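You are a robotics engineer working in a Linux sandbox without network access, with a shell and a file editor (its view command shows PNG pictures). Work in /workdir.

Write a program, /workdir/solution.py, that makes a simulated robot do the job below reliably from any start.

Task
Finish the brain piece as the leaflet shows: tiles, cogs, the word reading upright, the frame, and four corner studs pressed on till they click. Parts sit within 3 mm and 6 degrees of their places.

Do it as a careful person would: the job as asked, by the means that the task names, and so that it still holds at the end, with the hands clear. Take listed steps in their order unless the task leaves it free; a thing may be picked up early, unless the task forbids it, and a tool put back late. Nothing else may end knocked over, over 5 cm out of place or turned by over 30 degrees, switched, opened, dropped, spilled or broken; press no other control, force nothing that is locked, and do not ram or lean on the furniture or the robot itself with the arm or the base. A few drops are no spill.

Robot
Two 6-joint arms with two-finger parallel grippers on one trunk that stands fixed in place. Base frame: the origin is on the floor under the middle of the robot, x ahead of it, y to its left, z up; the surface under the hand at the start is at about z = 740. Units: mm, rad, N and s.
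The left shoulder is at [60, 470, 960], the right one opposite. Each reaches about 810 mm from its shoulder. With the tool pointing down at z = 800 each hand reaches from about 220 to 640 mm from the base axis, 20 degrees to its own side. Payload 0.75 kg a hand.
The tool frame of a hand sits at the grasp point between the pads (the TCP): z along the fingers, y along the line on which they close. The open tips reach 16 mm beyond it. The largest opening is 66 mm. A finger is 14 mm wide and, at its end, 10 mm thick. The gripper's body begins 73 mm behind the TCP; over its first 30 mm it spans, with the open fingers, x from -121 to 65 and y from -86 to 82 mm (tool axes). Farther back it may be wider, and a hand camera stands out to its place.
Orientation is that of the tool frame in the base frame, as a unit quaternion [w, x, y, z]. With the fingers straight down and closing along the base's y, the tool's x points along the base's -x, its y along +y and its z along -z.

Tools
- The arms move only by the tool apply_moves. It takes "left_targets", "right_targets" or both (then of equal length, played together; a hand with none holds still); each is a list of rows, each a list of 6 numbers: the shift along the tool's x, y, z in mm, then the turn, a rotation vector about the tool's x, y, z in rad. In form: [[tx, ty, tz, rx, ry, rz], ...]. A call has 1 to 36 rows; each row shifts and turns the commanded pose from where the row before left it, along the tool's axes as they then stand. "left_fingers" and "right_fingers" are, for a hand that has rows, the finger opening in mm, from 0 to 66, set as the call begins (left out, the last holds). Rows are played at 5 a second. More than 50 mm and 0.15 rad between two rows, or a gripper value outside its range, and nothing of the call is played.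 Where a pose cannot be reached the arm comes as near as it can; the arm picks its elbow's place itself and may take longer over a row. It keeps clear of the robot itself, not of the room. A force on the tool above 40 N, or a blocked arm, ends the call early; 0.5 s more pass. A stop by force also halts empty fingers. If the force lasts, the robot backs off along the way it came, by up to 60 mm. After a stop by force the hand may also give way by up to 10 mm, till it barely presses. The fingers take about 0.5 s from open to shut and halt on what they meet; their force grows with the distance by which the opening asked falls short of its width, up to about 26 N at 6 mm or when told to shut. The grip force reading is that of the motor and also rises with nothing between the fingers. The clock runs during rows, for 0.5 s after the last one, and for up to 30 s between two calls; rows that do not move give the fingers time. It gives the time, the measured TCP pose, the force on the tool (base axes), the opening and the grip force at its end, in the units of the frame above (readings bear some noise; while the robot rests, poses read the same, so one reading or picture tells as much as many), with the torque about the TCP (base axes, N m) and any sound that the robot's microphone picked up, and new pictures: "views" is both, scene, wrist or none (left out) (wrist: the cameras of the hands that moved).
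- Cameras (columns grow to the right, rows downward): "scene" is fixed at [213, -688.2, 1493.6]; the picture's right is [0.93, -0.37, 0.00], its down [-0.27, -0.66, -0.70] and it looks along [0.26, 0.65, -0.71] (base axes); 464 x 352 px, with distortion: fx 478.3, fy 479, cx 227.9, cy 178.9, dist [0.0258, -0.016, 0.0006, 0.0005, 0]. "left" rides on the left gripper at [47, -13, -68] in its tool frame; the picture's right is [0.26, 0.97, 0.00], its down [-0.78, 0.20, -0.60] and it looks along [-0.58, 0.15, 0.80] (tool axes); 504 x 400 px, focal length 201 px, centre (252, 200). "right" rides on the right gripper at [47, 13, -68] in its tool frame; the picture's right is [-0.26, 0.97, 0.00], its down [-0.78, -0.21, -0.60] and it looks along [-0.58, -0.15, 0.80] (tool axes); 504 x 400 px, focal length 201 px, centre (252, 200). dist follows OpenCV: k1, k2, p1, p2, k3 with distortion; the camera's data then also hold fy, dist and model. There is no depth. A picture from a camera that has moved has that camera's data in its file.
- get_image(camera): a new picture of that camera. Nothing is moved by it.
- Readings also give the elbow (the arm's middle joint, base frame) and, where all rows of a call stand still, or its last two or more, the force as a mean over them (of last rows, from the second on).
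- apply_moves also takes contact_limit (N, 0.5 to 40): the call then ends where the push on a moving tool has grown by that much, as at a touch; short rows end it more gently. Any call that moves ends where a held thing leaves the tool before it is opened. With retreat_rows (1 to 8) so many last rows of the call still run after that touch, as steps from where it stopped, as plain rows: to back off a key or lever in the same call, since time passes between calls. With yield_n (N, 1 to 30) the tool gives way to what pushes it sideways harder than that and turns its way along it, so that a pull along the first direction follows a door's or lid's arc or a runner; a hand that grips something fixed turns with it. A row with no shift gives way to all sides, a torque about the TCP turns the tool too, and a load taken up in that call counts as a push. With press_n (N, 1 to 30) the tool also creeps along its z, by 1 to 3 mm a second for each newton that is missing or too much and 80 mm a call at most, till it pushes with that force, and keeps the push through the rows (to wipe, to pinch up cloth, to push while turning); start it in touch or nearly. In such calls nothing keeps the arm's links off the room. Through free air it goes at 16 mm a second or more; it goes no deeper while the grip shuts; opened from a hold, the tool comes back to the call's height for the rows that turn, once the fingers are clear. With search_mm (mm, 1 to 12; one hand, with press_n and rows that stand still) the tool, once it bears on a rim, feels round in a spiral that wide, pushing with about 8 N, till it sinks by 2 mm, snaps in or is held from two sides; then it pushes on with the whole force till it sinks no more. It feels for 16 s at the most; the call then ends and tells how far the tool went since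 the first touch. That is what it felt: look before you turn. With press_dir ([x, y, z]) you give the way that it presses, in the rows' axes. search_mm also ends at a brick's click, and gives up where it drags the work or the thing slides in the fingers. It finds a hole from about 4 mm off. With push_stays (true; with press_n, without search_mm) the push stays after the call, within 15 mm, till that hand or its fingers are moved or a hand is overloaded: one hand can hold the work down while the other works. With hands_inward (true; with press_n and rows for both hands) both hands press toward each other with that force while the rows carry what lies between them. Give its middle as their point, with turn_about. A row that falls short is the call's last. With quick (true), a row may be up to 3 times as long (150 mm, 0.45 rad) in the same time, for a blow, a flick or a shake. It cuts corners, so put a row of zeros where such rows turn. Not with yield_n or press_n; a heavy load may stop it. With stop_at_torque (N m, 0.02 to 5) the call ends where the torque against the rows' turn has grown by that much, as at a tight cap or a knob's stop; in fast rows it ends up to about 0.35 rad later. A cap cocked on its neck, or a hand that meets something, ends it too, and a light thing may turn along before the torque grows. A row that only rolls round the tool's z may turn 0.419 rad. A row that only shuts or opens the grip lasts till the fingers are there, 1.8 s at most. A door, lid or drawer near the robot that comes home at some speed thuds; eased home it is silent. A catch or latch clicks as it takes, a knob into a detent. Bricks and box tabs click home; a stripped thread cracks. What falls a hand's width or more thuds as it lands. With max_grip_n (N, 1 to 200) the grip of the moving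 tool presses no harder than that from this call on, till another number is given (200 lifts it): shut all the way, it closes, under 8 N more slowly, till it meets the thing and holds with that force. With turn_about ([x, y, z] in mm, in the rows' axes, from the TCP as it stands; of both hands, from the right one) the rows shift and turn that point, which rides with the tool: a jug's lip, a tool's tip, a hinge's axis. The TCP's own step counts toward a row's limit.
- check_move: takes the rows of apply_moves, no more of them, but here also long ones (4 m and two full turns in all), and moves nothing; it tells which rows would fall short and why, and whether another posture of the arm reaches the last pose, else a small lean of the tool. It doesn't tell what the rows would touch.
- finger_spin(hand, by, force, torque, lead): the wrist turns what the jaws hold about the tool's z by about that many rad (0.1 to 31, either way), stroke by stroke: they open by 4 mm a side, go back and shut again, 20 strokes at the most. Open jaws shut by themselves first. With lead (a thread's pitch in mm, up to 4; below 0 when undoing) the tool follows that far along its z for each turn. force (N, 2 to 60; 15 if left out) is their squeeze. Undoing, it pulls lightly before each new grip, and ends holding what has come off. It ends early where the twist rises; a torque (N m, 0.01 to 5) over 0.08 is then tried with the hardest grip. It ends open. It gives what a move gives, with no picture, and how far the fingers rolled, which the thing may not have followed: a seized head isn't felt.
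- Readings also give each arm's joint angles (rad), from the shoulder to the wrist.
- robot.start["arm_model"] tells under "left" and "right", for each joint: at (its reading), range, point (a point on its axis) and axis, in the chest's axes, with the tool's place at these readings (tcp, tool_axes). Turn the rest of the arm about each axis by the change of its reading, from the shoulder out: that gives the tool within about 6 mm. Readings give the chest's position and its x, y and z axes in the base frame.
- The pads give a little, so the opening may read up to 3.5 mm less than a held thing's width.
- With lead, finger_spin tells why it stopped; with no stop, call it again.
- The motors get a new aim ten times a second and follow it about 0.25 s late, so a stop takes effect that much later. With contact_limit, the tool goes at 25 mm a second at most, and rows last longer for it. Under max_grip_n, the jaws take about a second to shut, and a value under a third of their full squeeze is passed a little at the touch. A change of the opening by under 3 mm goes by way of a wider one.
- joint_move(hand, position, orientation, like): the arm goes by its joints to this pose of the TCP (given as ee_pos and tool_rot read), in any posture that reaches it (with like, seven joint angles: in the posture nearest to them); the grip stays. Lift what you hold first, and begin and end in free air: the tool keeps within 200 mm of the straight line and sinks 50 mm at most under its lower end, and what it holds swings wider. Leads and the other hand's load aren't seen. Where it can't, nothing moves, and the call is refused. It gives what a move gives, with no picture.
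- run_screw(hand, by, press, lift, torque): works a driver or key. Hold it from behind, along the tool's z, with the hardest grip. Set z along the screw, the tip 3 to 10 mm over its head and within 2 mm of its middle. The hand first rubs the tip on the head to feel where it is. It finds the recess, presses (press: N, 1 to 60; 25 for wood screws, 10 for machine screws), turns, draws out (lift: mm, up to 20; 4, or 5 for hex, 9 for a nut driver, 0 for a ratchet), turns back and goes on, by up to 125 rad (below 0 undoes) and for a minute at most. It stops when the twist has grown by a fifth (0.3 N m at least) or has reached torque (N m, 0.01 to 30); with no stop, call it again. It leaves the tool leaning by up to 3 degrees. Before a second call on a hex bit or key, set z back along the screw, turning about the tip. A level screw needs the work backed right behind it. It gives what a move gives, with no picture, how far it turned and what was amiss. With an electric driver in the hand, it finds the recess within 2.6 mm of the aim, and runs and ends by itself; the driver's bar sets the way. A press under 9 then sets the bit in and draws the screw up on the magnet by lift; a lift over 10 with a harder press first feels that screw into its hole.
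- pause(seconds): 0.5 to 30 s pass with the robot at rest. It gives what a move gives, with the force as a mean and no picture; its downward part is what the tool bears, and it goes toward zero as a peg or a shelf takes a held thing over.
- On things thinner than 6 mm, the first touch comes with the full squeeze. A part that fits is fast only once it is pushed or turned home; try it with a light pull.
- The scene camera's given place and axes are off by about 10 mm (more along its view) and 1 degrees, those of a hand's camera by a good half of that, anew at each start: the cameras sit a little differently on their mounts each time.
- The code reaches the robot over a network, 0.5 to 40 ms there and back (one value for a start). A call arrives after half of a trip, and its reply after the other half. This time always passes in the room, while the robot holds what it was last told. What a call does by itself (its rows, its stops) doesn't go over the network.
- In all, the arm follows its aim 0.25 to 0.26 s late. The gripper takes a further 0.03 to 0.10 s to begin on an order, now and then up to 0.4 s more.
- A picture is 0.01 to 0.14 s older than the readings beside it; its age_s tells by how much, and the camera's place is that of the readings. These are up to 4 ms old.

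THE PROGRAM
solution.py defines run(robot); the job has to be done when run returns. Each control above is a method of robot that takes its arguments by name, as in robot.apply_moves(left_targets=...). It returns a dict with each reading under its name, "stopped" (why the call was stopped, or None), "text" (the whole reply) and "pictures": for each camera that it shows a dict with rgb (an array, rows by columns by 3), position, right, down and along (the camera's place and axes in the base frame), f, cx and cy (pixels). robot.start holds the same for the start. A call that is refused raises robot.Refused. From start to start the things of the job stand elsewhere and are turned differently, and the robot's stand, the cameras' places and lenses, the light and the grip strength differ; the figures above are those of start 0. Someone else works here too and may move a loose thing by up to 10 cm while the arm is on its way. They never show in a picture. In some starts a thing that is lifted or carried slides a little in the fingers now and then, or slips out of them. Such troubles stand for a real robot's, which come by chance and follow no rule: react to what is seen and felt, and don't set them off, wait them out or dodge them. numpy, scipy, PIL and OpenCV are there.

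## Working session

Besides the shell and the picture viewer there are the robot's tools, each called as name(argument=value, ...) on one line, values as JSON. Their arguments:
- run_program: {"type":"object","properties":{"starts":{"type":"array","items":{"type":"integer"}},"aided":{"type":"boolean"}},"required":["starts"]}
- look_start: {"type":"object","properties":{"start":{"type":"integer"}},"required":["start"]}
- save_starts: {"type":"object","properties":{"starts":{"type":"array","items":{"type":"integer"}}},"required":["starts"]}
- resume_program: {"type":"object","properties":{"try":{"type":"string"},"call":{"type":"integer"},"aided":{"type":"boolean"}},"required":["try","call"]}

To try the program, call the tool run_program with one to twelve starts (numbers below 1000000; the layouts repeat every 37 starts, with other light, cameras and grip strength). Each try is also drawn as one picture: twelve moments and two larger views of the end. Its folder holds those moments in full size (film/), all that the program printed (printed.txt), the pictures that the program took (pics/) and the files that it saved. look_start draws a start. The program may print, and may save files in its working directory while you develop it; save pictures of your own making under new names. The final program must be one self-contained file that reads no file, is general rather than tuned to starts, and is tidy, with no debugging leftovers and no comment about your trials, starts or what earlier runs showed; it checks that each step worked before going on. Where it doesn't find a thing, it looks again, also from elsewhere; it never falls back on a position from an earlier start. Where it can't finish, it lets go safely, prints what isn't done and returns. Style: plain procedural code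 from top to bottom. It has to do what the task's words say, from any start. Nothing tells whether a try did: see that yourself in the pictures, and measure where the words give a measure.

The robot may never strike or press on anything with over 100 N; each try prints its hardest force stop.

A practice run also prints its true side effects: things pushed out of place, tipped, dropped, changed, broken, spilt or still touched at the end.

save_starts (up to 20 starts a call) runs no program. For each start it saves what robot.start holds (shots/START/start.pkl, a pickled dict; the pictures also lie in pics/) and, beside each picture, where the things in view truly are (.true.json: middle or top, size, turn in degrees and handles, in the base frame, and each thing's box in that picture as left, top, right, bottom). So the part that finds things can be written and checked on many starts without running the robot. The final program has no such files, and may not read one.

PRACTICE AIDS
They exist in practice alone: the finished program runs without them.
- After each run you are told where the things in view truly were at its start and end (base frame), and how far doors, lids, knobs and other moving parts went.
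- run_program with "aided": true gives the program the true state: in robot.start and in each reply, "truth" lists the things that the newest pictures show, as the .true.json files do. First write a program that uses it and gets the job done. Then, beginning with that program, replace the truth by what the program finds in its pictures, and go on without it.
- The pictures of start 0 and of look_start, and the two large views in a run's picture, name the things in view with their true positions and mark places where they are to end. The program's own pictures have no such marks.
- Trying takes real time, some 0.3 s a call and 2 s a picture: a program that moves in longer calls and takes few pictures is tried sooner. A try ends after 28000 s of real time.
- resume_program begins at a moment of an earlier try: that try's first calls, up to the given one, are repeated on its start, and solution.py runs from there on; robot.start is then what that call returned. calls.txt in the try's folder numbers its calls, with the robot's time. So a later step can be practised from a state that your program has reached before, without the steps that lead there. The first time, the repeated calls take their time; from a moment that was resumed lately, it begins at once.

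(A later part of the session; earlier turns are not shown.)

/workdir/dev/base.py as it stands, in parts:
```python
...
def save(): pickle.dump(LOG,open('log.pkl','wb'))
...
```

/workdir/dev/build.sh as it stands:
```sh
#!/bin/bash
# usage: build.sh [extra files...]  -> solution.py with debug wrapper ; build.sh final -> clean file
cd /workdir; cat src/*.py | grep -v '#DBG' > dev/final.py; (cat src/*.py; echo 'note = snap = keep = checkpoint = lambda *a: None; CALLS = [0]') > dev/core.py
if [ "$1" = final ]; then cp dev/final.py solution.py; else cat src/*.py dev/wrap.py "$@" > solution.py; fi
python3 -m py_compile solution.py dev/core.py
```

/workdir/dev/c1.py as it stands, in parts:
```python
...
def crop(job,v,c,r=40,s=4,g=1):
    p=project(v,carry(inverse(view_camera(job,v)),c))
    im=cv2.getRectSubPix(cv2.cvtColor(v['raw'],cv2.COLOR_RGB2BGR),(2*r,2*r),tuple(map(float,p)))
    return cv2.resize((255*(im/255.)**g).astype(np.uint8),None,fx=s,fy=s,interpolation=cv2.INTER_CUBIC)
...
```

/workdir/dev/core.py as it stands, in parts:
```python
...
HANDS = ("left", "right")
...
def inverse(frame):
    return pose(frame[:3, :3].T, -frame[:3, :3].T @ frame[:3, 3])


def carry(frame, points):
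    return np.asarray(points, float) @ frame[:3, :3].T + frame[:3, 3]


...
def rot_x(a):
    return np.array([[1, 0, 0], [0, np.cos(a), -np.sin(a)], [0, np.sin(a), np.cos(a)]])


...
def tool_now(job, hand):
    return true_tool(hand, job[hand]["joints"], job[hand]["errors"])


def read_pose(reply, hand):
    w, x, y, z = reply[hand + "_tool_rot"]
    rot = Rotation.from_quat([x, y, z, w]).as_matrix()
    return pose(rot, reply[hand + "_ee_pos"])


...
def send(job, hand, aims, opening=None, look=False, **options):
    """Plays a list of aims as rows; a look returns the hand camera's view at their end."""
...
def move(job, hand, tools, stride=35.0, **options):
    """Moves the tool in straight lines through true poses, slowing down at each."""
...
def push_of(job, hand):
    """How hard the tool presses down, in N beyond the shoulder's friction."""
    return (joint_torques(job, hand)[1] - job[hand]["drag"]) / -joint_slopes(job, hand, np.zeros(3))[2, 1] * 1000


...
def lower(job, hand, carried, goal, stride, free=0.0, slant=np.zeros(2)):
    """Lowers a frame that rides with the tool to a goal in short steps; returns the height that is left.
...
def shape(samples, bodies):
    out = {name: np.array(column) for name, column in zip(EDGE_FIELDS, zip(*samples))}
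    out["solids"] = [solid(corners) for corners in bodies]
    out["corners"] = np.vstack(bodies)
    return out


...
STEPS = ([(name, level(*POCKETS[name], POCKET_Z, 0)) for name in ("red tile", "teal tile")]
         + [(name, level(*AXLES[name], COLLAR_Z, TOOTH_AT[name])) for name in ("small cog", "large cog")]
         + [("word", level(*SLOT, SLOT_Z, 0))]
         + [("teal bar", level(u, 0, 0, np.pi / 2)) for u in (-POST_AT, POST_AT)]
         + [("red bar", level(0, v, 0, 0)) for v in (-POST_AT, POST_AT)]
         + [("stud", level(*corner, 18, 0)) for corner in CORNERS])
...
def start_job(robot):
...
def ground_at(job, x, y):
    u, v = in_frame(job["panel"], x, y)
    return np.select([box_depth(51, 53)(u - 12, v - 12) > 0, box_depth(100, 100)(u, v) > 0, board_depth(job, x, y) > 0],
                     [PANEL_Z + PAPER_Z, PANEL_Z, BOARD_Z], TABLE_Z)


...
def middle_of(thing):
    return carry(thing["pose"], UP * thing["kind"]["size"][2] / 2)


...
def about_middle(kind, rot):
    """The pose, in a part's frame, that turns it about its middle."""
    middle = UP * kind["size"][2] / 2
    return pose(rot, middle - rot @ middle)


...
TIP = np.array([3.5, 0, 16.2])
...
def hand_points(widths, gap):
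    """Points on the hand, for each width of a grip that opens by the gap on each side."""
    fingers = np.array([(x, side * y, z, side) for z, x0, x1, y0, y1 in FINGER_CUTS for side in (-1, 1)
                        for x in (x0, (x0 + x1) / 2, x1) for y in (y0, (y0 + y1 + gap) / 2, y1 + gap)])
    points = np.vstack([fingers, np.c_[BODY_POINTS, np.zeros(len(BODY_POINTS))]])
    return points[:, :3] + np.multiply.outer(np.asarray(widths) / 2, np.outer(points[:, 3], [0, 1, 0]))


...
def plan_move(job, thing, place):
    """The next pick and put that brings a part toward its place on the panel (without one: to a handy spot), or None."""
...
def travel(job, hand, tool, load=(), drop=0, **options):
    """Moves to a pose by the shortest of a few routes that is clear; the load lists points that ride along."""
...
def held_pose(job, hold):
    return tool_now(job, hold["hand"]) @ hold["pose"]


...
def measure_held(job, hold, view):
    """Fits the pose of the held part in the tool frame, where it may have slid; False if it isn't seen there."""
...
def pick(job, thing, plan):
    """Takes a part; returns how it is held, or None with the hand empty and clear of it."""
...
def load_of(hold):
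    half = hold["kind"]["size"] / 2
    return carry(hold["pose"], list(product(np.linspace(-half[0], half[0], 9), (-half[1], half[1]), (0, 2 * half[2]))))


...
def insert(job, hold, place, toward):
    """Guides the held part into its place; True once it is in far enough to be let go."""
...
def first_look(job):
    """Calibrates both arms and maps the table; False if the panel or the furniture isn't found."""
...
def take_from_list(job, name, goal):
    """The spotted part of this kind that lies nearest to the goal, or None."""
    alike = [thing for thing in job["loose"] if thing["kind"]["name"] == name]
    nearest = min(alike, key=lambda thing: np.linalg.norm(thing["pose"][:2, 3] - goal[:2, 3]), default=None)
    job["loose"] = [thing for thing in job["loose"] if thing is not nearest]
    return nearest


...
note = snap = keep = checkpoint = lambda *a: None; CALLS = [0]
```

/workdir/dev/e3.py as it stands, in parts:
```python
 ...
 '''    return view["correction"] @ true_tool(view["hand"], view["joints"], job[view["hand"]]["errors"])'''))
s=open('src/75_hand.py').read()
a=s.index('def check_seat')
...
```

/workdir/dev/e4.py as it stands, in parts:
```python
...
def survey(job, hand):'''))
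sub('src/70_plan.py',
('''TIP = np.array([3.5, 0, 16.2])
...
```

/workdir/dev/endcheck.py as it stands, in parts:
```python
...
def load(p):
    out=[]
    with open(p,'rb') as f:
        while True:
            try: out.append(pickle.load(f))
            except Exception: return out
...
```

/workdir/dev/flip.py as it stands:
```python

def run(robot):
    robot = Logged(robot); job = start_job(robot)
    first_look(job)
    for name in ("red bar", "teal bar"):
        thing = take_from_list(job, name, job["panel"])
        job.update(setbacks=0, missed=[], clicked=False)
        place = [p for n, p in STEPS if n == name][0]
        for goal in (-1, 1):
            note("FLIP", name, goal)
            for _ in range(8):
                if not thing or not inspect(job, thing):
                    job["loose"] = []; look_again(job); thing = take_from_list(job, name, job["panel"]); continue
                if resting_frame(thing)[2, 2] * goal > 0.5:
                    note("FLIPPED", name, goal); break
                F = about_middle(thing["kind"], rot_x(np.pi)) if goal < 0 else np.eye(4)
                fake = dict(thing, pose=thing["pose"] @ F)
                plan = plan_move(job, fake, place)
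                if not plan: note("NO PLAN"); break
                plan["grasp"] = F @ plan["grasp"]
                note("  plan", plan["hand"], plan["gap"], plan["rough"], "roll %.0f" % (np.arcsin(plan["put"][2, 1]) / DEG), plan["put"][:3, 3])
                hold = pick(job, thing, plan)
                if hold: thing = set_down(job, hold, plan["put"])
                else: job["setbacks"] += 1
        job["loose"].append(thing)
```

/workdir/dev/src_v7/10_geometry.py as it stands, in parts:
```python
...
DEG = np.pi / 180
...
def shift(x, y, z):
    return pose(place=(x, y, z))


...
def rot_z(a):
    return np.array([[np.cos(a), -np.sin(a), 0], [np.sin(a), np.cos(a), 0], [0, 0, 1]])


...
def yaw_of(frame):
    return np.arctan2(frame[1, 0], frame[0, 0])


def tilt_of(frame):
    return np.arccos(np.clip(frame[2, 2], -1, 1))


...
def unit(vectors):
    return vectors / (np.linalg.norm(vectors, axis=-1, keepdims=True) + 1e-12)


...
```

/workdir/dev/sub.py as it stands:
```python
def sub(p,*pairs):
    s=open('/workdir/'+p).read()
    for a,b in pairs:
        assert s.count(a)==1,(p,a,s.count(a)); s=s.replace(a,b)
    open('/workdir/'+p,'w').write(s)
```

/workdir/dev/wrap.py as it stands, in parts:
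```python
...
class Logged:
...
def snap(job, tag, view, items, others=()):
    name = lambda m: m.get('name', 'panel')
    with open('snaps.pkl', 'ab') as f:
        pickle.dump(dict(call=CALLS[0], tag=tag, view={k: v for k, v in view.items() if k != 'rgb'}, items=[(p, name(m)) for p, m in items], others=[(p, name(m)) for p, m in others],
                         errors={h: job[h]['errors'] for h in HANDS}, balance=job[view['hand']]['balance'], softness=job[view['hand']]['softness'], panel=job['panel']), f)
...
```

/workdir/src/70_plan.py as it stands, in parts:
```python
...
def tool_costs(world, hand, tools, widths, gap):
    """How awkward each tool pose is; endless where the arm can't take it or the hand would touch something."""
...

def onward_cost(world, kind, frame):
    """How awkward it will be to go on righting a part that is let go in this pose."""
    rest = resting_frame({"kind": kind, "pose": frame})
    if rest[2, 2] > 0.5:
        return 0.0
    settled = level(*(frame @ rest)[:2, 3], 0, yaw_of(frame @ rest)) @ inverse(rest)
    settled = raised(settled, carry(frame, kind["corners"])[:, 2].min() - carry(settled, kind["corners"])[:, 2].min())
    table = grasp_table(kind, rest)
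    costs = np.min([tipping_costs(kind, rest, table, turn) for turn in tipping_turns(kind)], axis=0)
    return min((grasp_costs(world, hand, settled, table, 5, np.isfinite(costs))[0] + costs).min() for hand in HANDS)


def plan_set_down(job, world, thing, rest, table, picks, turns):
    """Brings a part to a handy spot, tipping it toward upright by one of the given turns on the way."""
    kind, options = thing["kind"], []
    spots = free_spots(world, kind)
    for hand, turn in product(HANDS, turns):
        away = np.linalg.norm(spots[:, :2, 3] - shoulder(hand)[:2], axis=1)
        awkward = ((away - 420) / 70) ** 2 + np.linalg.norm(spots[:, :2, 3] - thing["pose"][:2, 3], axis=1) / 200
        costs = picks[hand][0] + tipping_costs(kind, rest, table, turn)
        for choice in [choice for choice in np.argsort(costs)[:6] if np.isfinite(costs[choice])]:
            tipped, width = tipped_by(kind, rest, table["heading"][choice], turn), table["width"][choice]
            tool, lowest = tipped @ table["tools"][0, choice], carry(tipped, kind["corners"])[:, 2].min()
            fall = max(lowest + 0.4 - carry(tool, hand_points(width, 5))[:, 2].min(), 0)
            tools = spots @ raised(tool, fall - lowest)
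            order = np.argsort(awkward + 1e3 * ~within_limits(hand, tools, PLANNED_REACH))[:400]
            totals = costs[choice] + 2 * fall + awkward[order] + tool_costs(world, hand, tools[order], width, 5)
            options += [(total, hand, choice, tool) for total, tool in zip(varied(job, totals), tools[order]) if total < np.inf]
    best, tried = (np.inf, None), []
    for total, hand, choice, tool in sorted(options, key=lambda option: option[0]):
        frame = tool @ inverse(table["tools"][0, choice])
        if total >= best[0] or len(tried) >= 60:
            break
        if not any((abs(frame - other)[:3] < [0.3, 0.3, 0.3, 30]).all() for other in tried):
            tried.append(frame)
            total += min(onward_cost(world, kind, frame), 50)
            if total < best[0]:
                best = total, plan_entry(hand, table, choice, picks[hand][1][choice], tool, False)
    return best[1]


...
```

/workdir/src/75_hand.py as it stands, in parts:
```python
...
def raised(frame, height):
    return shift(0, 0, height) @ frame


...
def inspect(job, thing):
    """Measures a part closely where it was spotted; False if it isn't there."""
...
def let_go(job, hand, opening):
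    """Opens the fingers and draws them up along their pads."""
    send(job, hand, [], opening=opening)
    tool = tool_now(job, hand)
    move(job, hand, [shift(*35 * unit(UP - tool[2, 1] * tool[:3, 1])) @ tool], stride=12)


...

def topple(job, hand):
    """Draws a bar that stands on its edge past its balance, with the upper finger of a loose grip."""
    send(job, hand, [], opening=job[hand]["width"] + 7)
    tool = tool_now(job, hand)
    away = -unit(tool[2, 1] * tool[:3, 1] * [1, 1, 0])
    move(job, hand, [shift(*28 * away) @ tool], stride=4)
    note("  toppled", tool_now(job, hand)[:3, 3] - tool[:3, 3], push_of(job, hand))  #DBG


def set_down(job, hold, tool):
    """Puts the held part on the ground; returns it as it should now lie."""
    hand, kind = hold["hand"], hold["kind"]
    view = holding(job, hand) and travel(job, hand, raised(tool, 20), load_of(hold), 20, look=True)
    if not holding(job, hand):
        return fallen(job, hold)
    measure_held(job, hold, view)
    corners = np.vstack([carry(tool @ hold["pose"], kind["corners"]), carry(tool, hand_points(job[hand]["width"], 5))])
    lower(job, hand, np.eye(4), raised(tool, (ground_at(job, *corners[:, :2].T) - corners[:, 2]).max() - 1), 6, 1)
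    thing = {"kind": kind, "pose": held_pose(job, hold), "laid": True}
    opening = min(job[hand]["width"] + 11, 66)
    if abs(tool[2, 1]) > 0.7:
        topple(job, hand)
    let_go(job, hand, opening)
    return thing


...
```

```bash
cd /workdir; ls runs/032_start20/film | head -20; python3 -c "
from PIL import Image
im=Image.open('runs/032_start20/film.png'); print(im.size)"
```

```text
00_0s.png
01_27s.png
02_65s.png
03_102s.png
04_133s.png
05_166s.png
06_233s.png
07_293s.png
08_370s.png
09_457s.png
10_631s.png
11_717s.png
(1280, 1000)
```

View /workdir/runs/032_start20/film.png

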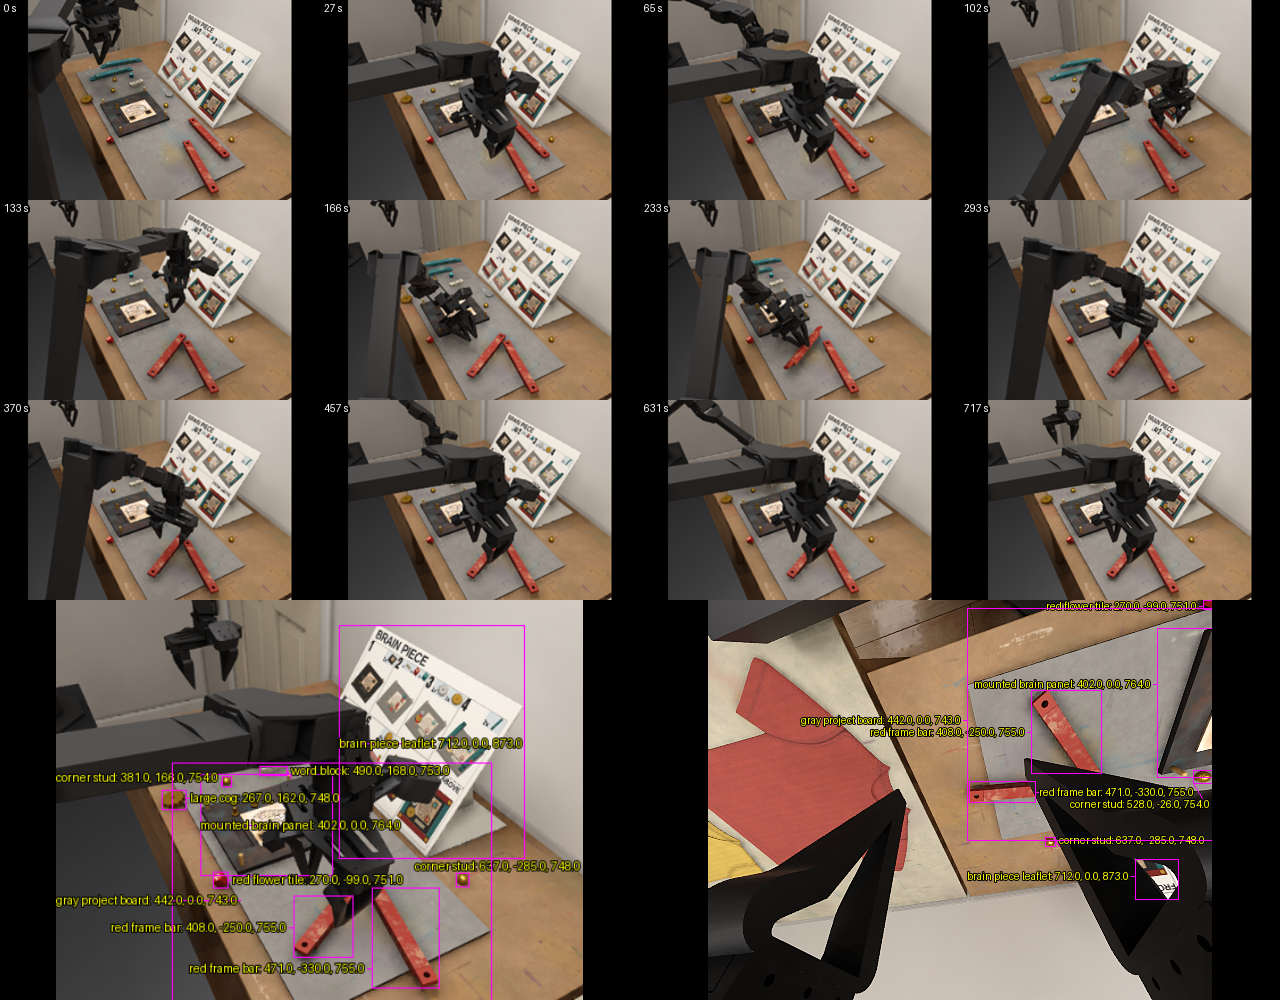

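```bash
cd /workdir; cat > dev/rail.py <<'E'
import sys,pickle,glob,json; sys.path.insert(0,'dev')
from core import *
ims=[]
for d in sorted(glob.glob('shots/*'))[:40]:
    st=pickle.load(open(d+'/start.pkl','rb')); p=st['pictures']['scene']
    R=np.array([p['right'],p['down'],p['along']]); 
    for h in HANDS:
        T=read_pose(st,h)
        def pr(P):
            c=(carry(T,P)-p['position'])@R.T; return p['f']*c[:,:2]/c[:,2:]+[p['cx'],p['cy']]
        c=pr([[0,0,-60]])[0]; H,W=p['rgb'].shape[:2]
        if not(70<c[0]<W-70 and 70<c[1]<H-70): continue
        k=3; im=cv2.resize(np.clip((p['rgb']/255.)**0.5*255,0,255).astype(np.uint8),None,fx=k,fy=k,interpolation=cv2.INTER_CUBIC)
        for P,col in (([[0,y,-73] for y in range(-80,81,20)],(0,255,0)),([[3.5,y,16] for y in (-33,33)],(255,0,0))):
            for q in pr(P): cv2.circle(im,tuple(int(v) for v in q*k),2,col,-1)
        x,y=(int(v*k) for v in c); ims.append(im[y-70*k:y+70*k,x-70*k:x+70*k])
print(len(ims)); ims=ims[:3]
cv2.imwrite('dev/a.png',np.hstack(ims)[...,::-1])
E
python3 dev/rail.py
```

```text
27
```

View /workdir/dev/a.png

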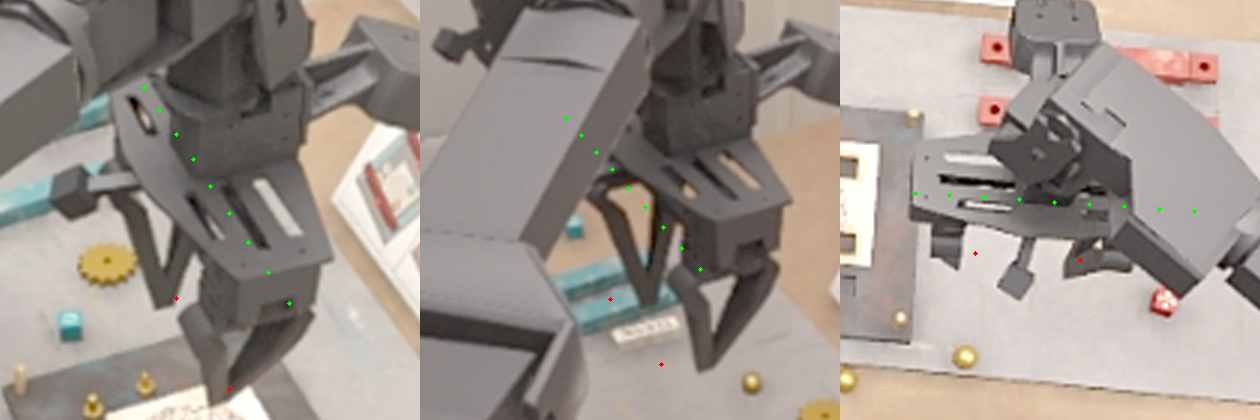

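```bash
cd /workdir; python3 - <<'E'
import sys; sys.path.insert(0,'dev')
from sub import sub
sub('src/75_hand.py',("""def topple(job, hand):
    \"\"\"Draws a bar that stands on its edge past its balance, with the upper finger of a loose grip.\"\"\"
    send(job, hand, [], opening=job[hand]["width"] + 7)
    tool = tool_now(job, hand)
    away = -unit(tool[2, 1] * tool[:3, 1] * [1, 1, 0])
    move(job, hand, [shift(*28 * away) @ tool], stride=4)
    note("  toppled", tool_now(job, hand)[:3, 3] - tool[:3, 3], push_of(job, hand))  #DBG


""",""),
("""    opening = min(job[hand]["width"] + 11, 66)
    if abs(tool[2, 1]) > 0.7:
        topple(job, hand)
    let_go(job, hand, opening)
    return thing
""","""    opening, tool = min(job[hand]["width"] + 11, 66), tool_now(job, hand)
    if sweep_of(tool).any():
        end = tool @ shift(*sweep_of(tool))
        move(job, hand, [end, raised(end, 30)], stride=STRIDE[0], opening=opening)
        thing["pose"] = shift(*tool[:3, :3] @ sweep_of(tool) / 2) @ thing["pose"]
    else:
        let_go(job, hand, opening)
    return thing
"""))
sub('src/70_plan.py',("""def onward_cost(world, kind, frame):""","""STRIDE = [26]
def sweep_of(tool):
    \"\"\"The level step, in its own axes, that a rolled hand makes as it lets go, so that a bar on edge topples after it.\"\"\"
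    return -unit(tool[2, 1] * tool[:3, 1] * [1, 1, 0]) @ tool[:3, :3] * 50 * (abs(tool[2, 1]) > 0.7)


def onward_cost(world, kind, frame):"""),
("""            totals = costs[choice] + 2 * fall + awkward[order] + tool_costs(world, hand, tools[order], width, 5)
""","""            sweep = [tools[order] @ shift(*part * sweep_of(tool)) for part in ((0, 0.5, 1) if sweep_of(tool).any() else (0,))]
            totals = costs[choice] + 2 * fall + awkward[order] + tool_costs(world, hand, np.array(sweep), width, 5).max(0)
"""))
sub('dev/flip.py',("""                if hold: thing = set_down(job, hold, plan["put"])
""","""                if hold:
                    STRIDE[0] = (26, 51, 17)[TRY[0] % 3]; TRY[0] += 1
                    before = tilt_of(thing["pose"]) / DEG
                    thing = set_down(job, hold, plan["put"])
                    was = middle_of(thing)
                    ok = inspect(job, thing)
                    note("RESULT", name, "stride", STRIDE[0], "%.0f -> %.0f" % (before, tilt_of(thing["pose"]) / DEG), ok, "%.2f" % thing["match"], rot_z(-yaw_of(thing["pose"])) @ (middle_of(thing) - was), "hand side %.0f" % np.sign((rot_z(-yaw_of(thing["pose"])) @ -plan["put"][:3, 2])[1]))
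                    thing["measured"] = ok
"""),("if not thing or not inspect(job, thing):","if not thing or not (thing.pop('measured', False) or inspect(job, thing)):"),
("def run(robot):","TRY = [0]\ndef run(robot):"),("for _ in range(8):","for _ in range(5):"))
E
grep -n "def unit" -A3 src/10_geometry.py; dev/build.sh dev/flip.py
```

```text
77:def unit(vectors):
78-    return vectors / (np.linalg.norm(vectors, axis=-1, keepdims=True) + 1e-12)
79-
80-
```

run_program(starts=[3,20], aided=true)

```text
start 3: the program ran to its end; ended at 736 s after 290 calls; force stops 1, the hardest at 40 N; side effects: none; picture: runs/033_start3/film.png
truly, at the start (base frame, mm): mounted brain panel middle [462.0, -8.0, 764.0], turned 164.0 degrees; teal flower tile middle [474.0, 437.0, 754.0], turned 146.0 degrees; red flower tile middle [549.0, -205.0, 754.0], turned 6.0 degrees; large cog middle [363.0, 227.0, 750.0], turned 142.0 degrees; small cog middle [392.0, -171.0, 750.0], turned 123.0 degrees; word block middle [721.0, -243.0, 747.0], turned 132.0 degrees; teal frame bar middle [535.0, 305.0, 755.0], turned -174.0 degrees; red frame bar middle [419.0, -254.0, 755.0], turned -10.0 degrees; teal frame bar middle [477.0, 376.0, 755.0], turned -169.0 degrees; red frame bar middle [615.0, -195.0, 755.0], turned -90.0 degrees; corner stud middle [626.0, 224.0, 754.0], turned 75.0 degrees; corner stud middle [541.0, 483.0, 749.0], turned -165.0 degrees; corner stud middle [298.0, 69.0, 748.0], turned 45.0 degrees; corner stud middle [622.0, -57.0, 754.0], turned 127.0 degrees; gray project board middle [492.0, 50.0, 743.0], turned -90.0 degrees
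truly, at the end (base frame, mm): mounted brain panel middle [462.0, -8.0, 764.0], turned 164.0 degrees; teal flower tile middle [474.0, 437.0, 754.0], turned 146.0 degrees; red flower tile middle [549.0, -205.0, 754.0], turned 6.0 degrees; large cog middle [363.0, 227.0, 750.0], turned 142.0 degrees; small cog middle [392.0, -171.0, 750.0], turned 123.0 degrees; word block middle [721.0, -243.0, 747.0], turned 132.0 degrees; teal frame bar middle [458.0, 309.0, 755.0], turned 179.0 degrees; red frame bar middle [392.0, -246.0, 755.0], turned 59.0 degrees; teal frame bar middle [477.0, 376.0, 755.0], turned -169.0 degrees; red frame bar middle [482.0, -367.0, 756.0], turned -22.0 degrees; corner stud middle [626.0, 224.0, 754.0], turned 75.0 degrees; corner stud middle [541.0, 483.0, 749.0], turned -165.0 degrees; corner stud middle [298.0, 69.0, 748.0], turned 45.0 degrees; corner stud middle [622.0, -57.0, 754.0], turned 127.0 degrees; gray project board middle [492.0, 50.0, 743.0], turned -90.0 degrees; red t-shirt middle [462.0, -700.0, 742.0]
The right arm was stopped: stopped in row 2 (right hand): the force on the tool passed its limit at 40 N (the readings are from after the stop); the commanded pose is now the measured one

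start 20: the program ran to its end; ended at 707 s after 296 calls; force stops 0; side effects: none; picture: runs/033_start20/film.png
truly, at the start (base frame, mm): mounted brain panel middle [402.0, 0.0, 764.0], turned -90.0 degrees; teal flower tile middle [496.0, 236.0, 754.0], turned -26.0 degrees; red flower tile middle [270.0, -99.0, 751.0], turned -121.0 degrees; large cog middle [266.0, 162.0, 748.0], turned 13.0 degrees; small cog middle [576.0, 32.0, 750.0], turned 41.0 degrees; word block middle [490.0, 168.0, 753.0], turned 5.0 degrees; teal frame bar middle [422.0, 295.0, 755.0], turned 0.0 degrees; red frame bar middle [471.0, -330.0, 755.0], turned -99.0 degrees; teal frame bar middle [499.0, 367.0, 755.0], turned -7.0 degrees; red frame bar middle [565.0, -245.0, 755.0], turned -90.0 degrees; corner stud middle [381.0, 166.0, 754.0], turned 0.0 degrees; corner stud middle [417.0, 241.0, 754.0], turned -36.0 degrees; corner stud middle [528.0, -26.0, 754.0], turned 81.0 degrees; corner stud middle [637.0, -285.0, 748.0], turned -44.0 degrees; gray project board middle [442.0, 0.0, 743.0], turned -90.0 degrees; brain piece leaflet middle [712.0, 0.0, 873.0], turned -90.0 degrees
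truly, at the end (base frame, mm): mounted brain panel middle [402.0, 0.0, 764.0], turned -90.0 degrees; teal flower tile middle [496.0, 236.0, 754.0], turned -26.0 degrees; red flower tile middle [270.0, -99.0, 751.0], turned -121.0 degrees; large cog middle [266.0, 162.0, 748.0], turned 13.0 degrees; word block middle [490.0, 168.0, 753.0], turned 5.0 degrees; teal frame bar middle [398.0, 320.0, 755.0], turned -29.0 degrees; red frame bar middle [471.0, -330.0, 755.0], turned -99.0 degrees; teal frame bar middle [499.0, 367.0, 755.0], turned -7.0 degrees; red frame bar middle [426.0, -223.0, 755.0], turned -120.0 degrees; corner stud middle [381.0, 166.0, 754.0], turned 0.0 degrees; corner stud middle [417.0, 241.0, 754.0], turned -36.0 degrees; corner stud middle [528.0, -26.0, 754.0], turned 81.0 degrees; corner stud middle [637.0, -285.0, 748.0], turned -44.0 degrees; gray project board middle [442.0, 0.0, 743.0], turned -90.0 degrees; brain piece leaflet middle [712.0, 0.0, 873.0], turned -90.0 degrees; red t-shirt middle [412.0, -750.0, 742.0]
```

```bash
cd /workdir; for s in 3 20; do echo == $s; grep "FLIP\|RESULT\|NO PLAN\|STOP\|HEARD\|ASTRAY\|SURVEY" runs/033_start$s/notes.txt | tail -n +4 | cut -c1-120; done
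```

```text
== 3
28|82|97 FLIP red bar -1
43|110|136 ASTRAY right [ -81.49  234.72 -173.35  -10.95  297.32 5755.76]
45|114|139 ASTRAY right [-157.78   44.64  143.8   174.46  158.82 -641.81]
48|120|151 RESULT red bar stride 26 0 -> 4 False 0.12 [ -1.03 -11.83 -72.24] hand side 1
68|183|224 SURVEY [466.84   3.19] 165.63557378031373 [('teal bar', '0.93', 472, 388), ('teal bar', '0.89', 532, 318), ('
89|219|262 STOPPED stopped in row 2 (right hand): the force on the tool passed its limit at 40 N (the readings are from 
89|219|262 ASTRAY right [ -50.07   46.44 -207.02  -31.45  152.2    41.52]
92|227|274 RESULT red bar stride 51 1 -> 2 False 0.18 [  2.62 -13.12  -9.63] hand side 1
112|288|332 SURVEY [466.78   3.08] 165.59423876586064 [('teal bar', '0.94', 472, 388), ('teal bar', '0.89', 532, 318), (
135|327|383 RESULT red bar stride 17 1 -> 0 False 0.19 [-1.78 11.24 -8.62] hand side -1
135|327|383 FLIP red bar 1
155|389|453 SURVEY [466.8    3.01] 165.61556457493012 [('teal bar', '0.93', 472, 386), ('teal bar', '0.91', 532, 318), (
157|396|460 FLIPPED red bar 1
157|396|460 FLIP teal bar -1
182|440|507 RESULT teal bar stride 26 0 -> 1 False 0.14 [ 1.91 11.03 -6.8 ] hand side -1
202|506|573 SURVEY [466.81   3.22] 165.65092379560423 [('teal bar', '0.93', 472, 388), ('teal bar', '0.90', 454, 320), (
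225|547|626 RESULT teal bar stride 51 0 -> 1 False 0.14 [ 0.76  9.53 -5.05] hand side -1
245|612|688 SURVEY [466.71   3.13] 165.60898061917314 [('teal bar', '0.92', 454, 320), ('teal bar', '0.92', 472, 388), (
268|657|751 RESULT teal bar stride 17 0 -> 1 False 0.14 [ 1.27  9.93 -6.01] hand side -1
268|657|751 FLIP teal bar 1
288|727|829 SURVEY [466.71   3.11] 165.60314435370844 [('teal bar', '0.92', 472, 388), ('teal bar', '0.91', 454, 320), (
290|736|838 FLIPPED teal bar 1
== 20
28|82|101 FLIP red bar -1
51|124|161 RESULT red bar stride 26 0 -> 0 False 0.12 [ -2.21 -14.02 -10.16] hand side 1
71|188|234 SURVEY [404.21   0.82] -89.72544875673606 [('teal bar', '0.93', 424, 296), ('teal bar', '0.92', 500, 368), ('
94|230|280 RESULT red bar stride 51 1 -> 0 False 0.12 [ -0.39 -15.27  -6.56] hand side 1
117|272|328 RESULT red bar stride 17 1 -> 0 False 0.09 [  0.22 -12.59  -8.95] hand side 1
140|314|381 RESULT red bar stride 26 0 -> 0 False 0.11 [ -1.76 -15.8   -9.35] hand side 1
140|314|381 FLIP red bar 1
160|377|454 SURVEY [404.1    0.67] -89.70382637829576 [('teal bar', '0.90', 498, 370), ('teal bar', '0.88', 424, 296), (
162|384|460 FLIPPED red bar 1
162|384|460 FLIP teal bar -1
188|427|507 RESULT teal bar stride 51 0 -> 0 False 0.09 [ 3.62 11.04 -8.31] hand side -1
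208|491|571 SURVEY [404.13   0.72] -89.65737793429636 [('teal bar', '0.92', 500, 368), ('teal bar', '0.88', 402, 320), (
231|529|621 RESULT teal bar stride 17 0 -> 0 False 0.09 [ -5.83 -11.73  -8.74] hand side 1
251|591|681 SURVEY [404.1    0.47] -89.6445658264384 [('teal bar', '0.90', 498, 370), ('teal bar', '0.85', 400, 320), ('
274|631|737 RESULT teal bar stride 26 0 -> 0 False 0.09 [  2.34 -10.24  -7.82] hand side 1
274|631|737 FLIP teal bar 1
294|700|816 SURVEY [404.2    0.66] -89.66335759125128 [('teal bar', '0.93', 500, 368), ('teal bar', '0.87', 398, 322), (
296|707|823 FLIPPED teal bar 1
```

```bash
cd /workdir; cat > dev/flip2.py <<'E'

def truth_of(job, hand, tag):
    view = send(job, hand, [], look=True)
    tool = tool_now(job, hand)
    bars = [t for t in job["reply"].get("truth", []) if "bar" in t["name"]]
    tips = carry(tool, TIP)
    b = min(bars, key=lambda t: np.linalg.norm(np.array(t["middle"]) - tips), default=None)
    away = -unit(tool[2, 1] * tool[:3, 1] * [1, 1, 0])
    note("  T", tag, "w %.1f roll %.1f tips %.1f z %.1f" % (job[hand]["width"], np.arcsin(abs(tool[2, 1])) / DEG, tips @ away, tips[2]), b and "bar %.1f z %.1f" % (np.array(b["middle"]) @ away, b["middle"][2]), "push %.1f" % push_of(job, hand), b and {k: v for k, v in b.items() if k not in ("name", "middle", "box")})
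    snap(job, "flip", view, [])

def run(robot):
    robot = Logged(robot); job = start_job(robot)
    first_look(job)
    name = "teal bar"
    thing = take_from_list(job, name, job["panel"])
    job.update(setbacks=0, missed=[], clicked=False)
    place = [p for n, p in STEPS if n == name][0]
    for extra, deeper in ((7, 0), (3.2, 1.5), (1.5, 1.5)):
        if not inspect(job, thing): break
        F = about_middle(thing["kind"], rot_x(np.pi))
        plan = plan_move(job, dict(thing, pose=thing["pose"] @ F), place)
        plan["grasp"] = F @ plan["grasp"]
        hold = pick(job, thing, plan)
        hand, kind, tool = hold["hand"], hold["kind"], plan["put"]
        measure_held(job, hold, travel(job, hand, raised(tool, 20), load_of(hold), 20, look=True))
        note("  depth", carry(inverse(hold["pose"]), TIP), "corners z", np.sort(carry(tool @ hold["pose"], kind["corners"])[:, 2])[:4])
        corners = np.vstack([carry(tool @ hold["pose"], kind["corners"]), carry(tool, hand_points(job[hand]["width"], 5))])
        lower(job, hand, np.eye(4), raised(tool, (ground_at(job, *corners[:, :2].T) - corners[:, 2]).max() - 1 - deeper), 6, 1)
        thing = {"kind": kind, "pose": held_pose(job, hold), "laid": True}
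        truth_of(job, hand, "down")
        send(job, hand, [], opening=job[hand]["width"] + extra)
        truth_of(job, hand, "open %.1f" % extra)
        start = tool_now(job, hand)
        for d in (5, 10, 20):
            move(job, hand, [start @ shift(*sweep_of(start) * d / 50)], stride=3)
            truth_of(job, hand, "drag %d" % d)
        send(job, hand, [], opening=36)
        truth_of(job, hand, "wide")
        let_go(job, hand, 36)
        truth_of(job, hand, "gone")
        thing["pose"] = shift(*start[:3, :3] @ sweep_of(start) * 0.1) @ thing["pose"]
E
dev/build.sh dev/flip2.py
```

```text
(no output)
```

run_program(starts=[20], aided=true)

```text
start 20: the program crashed; ended at 121 s after 49 calls; force stops 0; side effects: bp board is still touched; bp teal bar0 is still touched; picture: runs/034_start20/film.png
truly, at the start (base frame, mm): mounted brain panel middle [402.0, 0.0, 764.0], turned -90.0 degrees; teal flower tile middle [496.0, 236.0, 754.0], turned -26.0 degrees; red flower tile middle [270.0, -99.0, 751.0], turned -121.0 degrees; large cog middle [266.0, 162.0, 748.0], turned 13.0 degrees; small cog middle [576.0, 32.0, 750.0], turned 41.0 degrees; word block middle [490.0, 168.0, 753.0], turned 5.0 degrees; teal frame bar middle [422.0, 295.0, 755.0], turned 0.0 degrees; red frame bar middle [471.0, -330.0, 755.0], turned -99.0 degrees; teal frame bar middle [499.0, 367.0, 755.0], turned -7.0 degrees; red frame bar middle [565.0, -245.0, 755.0], turned -90.0 degrees; corner stud middle [381.0, 166.0, 754.0], turned 0.0 degrees; corner stud middle [417.0, 241.0, 754.0], turned -36.0 degrees; corner stud middle [528.0, -26.0, 754.0], turned 81.0 degrees; corner stud middle [637.0, -285.0, 748.0], turned -44.0 degrees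; gray project board middle [442.0, 0.0, 743.0], turned -90.0 degrees; brain piece leaflet middle [712.0, 0.0, 873.0], turned -90.0 degrees
truly, at the end (base frame, mm): mounted brain panel middle [402.0, 0.0, 764.0], turned -90.0 degrees; teal flower tile middle [496.0, 236.0, 754.0], turned -26.0 degrees; red flower tile middle [270.0, -99.0, 751.0], turned -121.0 degrees; large cog middle [266.0, 162.0, 748.0], turned 13.0 degrees; teal frame bar middle [395.0, 311.0, 763.0], turned -31.0 degrees; red frame bar middle [471.0, -330.0, 755.0], turned -99.0 degrees; teal frame bar middle [499.0, 367.0, 755.0], turned -7.0 degrees; red frame bar middle [565.0, -245.0, 755.0], turned -90.0 degrees; corner stud middle [381.0, 166.0, 754.0], turned 0.0 degrees; corner stud middle [528.0, -26.0, 754.0], turned 81.0 degrees; corner stud middle [637.0, -285.0, 748.0], turned -44.0 degrees; gray project board middle [442.0, 0.0, 743.0], turned -90.0 degrees; brain piece leaflet middle [712.0, 0.0, 873.0], turned -90.0 degrees; red t-shirt middle [412.0, -750.0, 742.0]
Traceback (most recent call last):
  File "solution.py", line 2263, in run
    truth_of(job, hand, "down")
    ~~~~~~~~^^^^^^^^^^^^^^^^^^^
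  File "solution.py", line 2239, in truth_of
    b = min(bars, key=lambda t: np.linalg.norm(np.array(t["middle"]) - tips), default=None)
  File "solution.py", line 2239, in <lambda>
    b = min(bars, key=lambda t: np.linalg.norm(np.array(t["middle"]) - tips), default=None)
                                                        ~^^^^^^^^^^
KeyError: 'middle'
```

```bash
cd /workdir; grep "  T \|depth\|inspect\|STOP\|HEARD" runs/034_start20/notes.txt | cut -c1-220
```

```text
30|96|84   inspect teal bar True 0.85 [422.46 295.87 754.76] tilt 0 yaw 0 False
42|116|104   depth [ 3.89 -0.87  8.95] corners z [748.06 748.14 748.63 748.7 ]
```

```bash
cd /workdir; python3 - <<'E'
import pickle
f=open('runs/034_start20/log.pkl','rb'); L=[]
try:
    while 1: L.append(pickle.load(f))
except EOFError: pass
print([t for t in L[-1][2]['truth'] if 'bar' in str(t)][0])
E
tail -8 runs/034_start20/notes.txt | cut -c1-150; ls runs/034_start20/film | tail -2; python3 -c "
from PIL import Image
im=Image.open('runs/034_start20/film.png'); im.crop((0,600,1280,1000)).save('dev/a.png')"
```

```text
{'name': 'teal frame bar', 'centre': [395.0, 311.0, 763.0], 'size': [200.0, 24.0, 18.0], 'yaw': -31.0, 'tilt': 48, 'foot_top_z': [748.0, 778.0]}
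42|116|104   depth [ 3.89 -0.87  8.95] corners z [748.06 748.14 748.63 748.7 ]
42|116|104     lower 22.2 push -1.0 [-0.64  1.49] -0.12 [ 0.14  2.34 -1.6   0.09 -0.42 -0.01] tilt 0.2
43|117|105     lower 16.8 push 0.3 [-0.72  0.73] -0.00 [ 0.44  2.74 -0.97 -0.09 -0.47 -0.01] tilt 0.8
44|117|106     lower 10.2 push -0.7 [-0.52  0.79] 0.02 [ 0.84  2.42 -0.5   0.02 -0.43  0.01] tilt 1.2
45|118|107     lower 6.1 push -0.8 [0.34 0.84] -0.08 [ 0.55  2.36 -0.13  0.09 -0.42  0.  ] tilt 1.3
46|119|108     lower 3.2 push -1.8 [ 0.33 -0.09] -0.13 [ 0.23  1.94  0.01  0.13 -0.44  0.04] tilt 1.8
47|120|109     lower 1.7 push -0.4 [-1.07  0.09] 0.15 [ 0.75  2.44 -0.21 -0.06 -0.35 -0.06] tilt 2.2
48|120|110     lower 1.6 push 3.5 [-1.07  0.09] 0.15 [ 0.98  3.85  0.92  0.15 -0.44 -0.04] tilt 2.2
10_108s.png
11_121s.png
```

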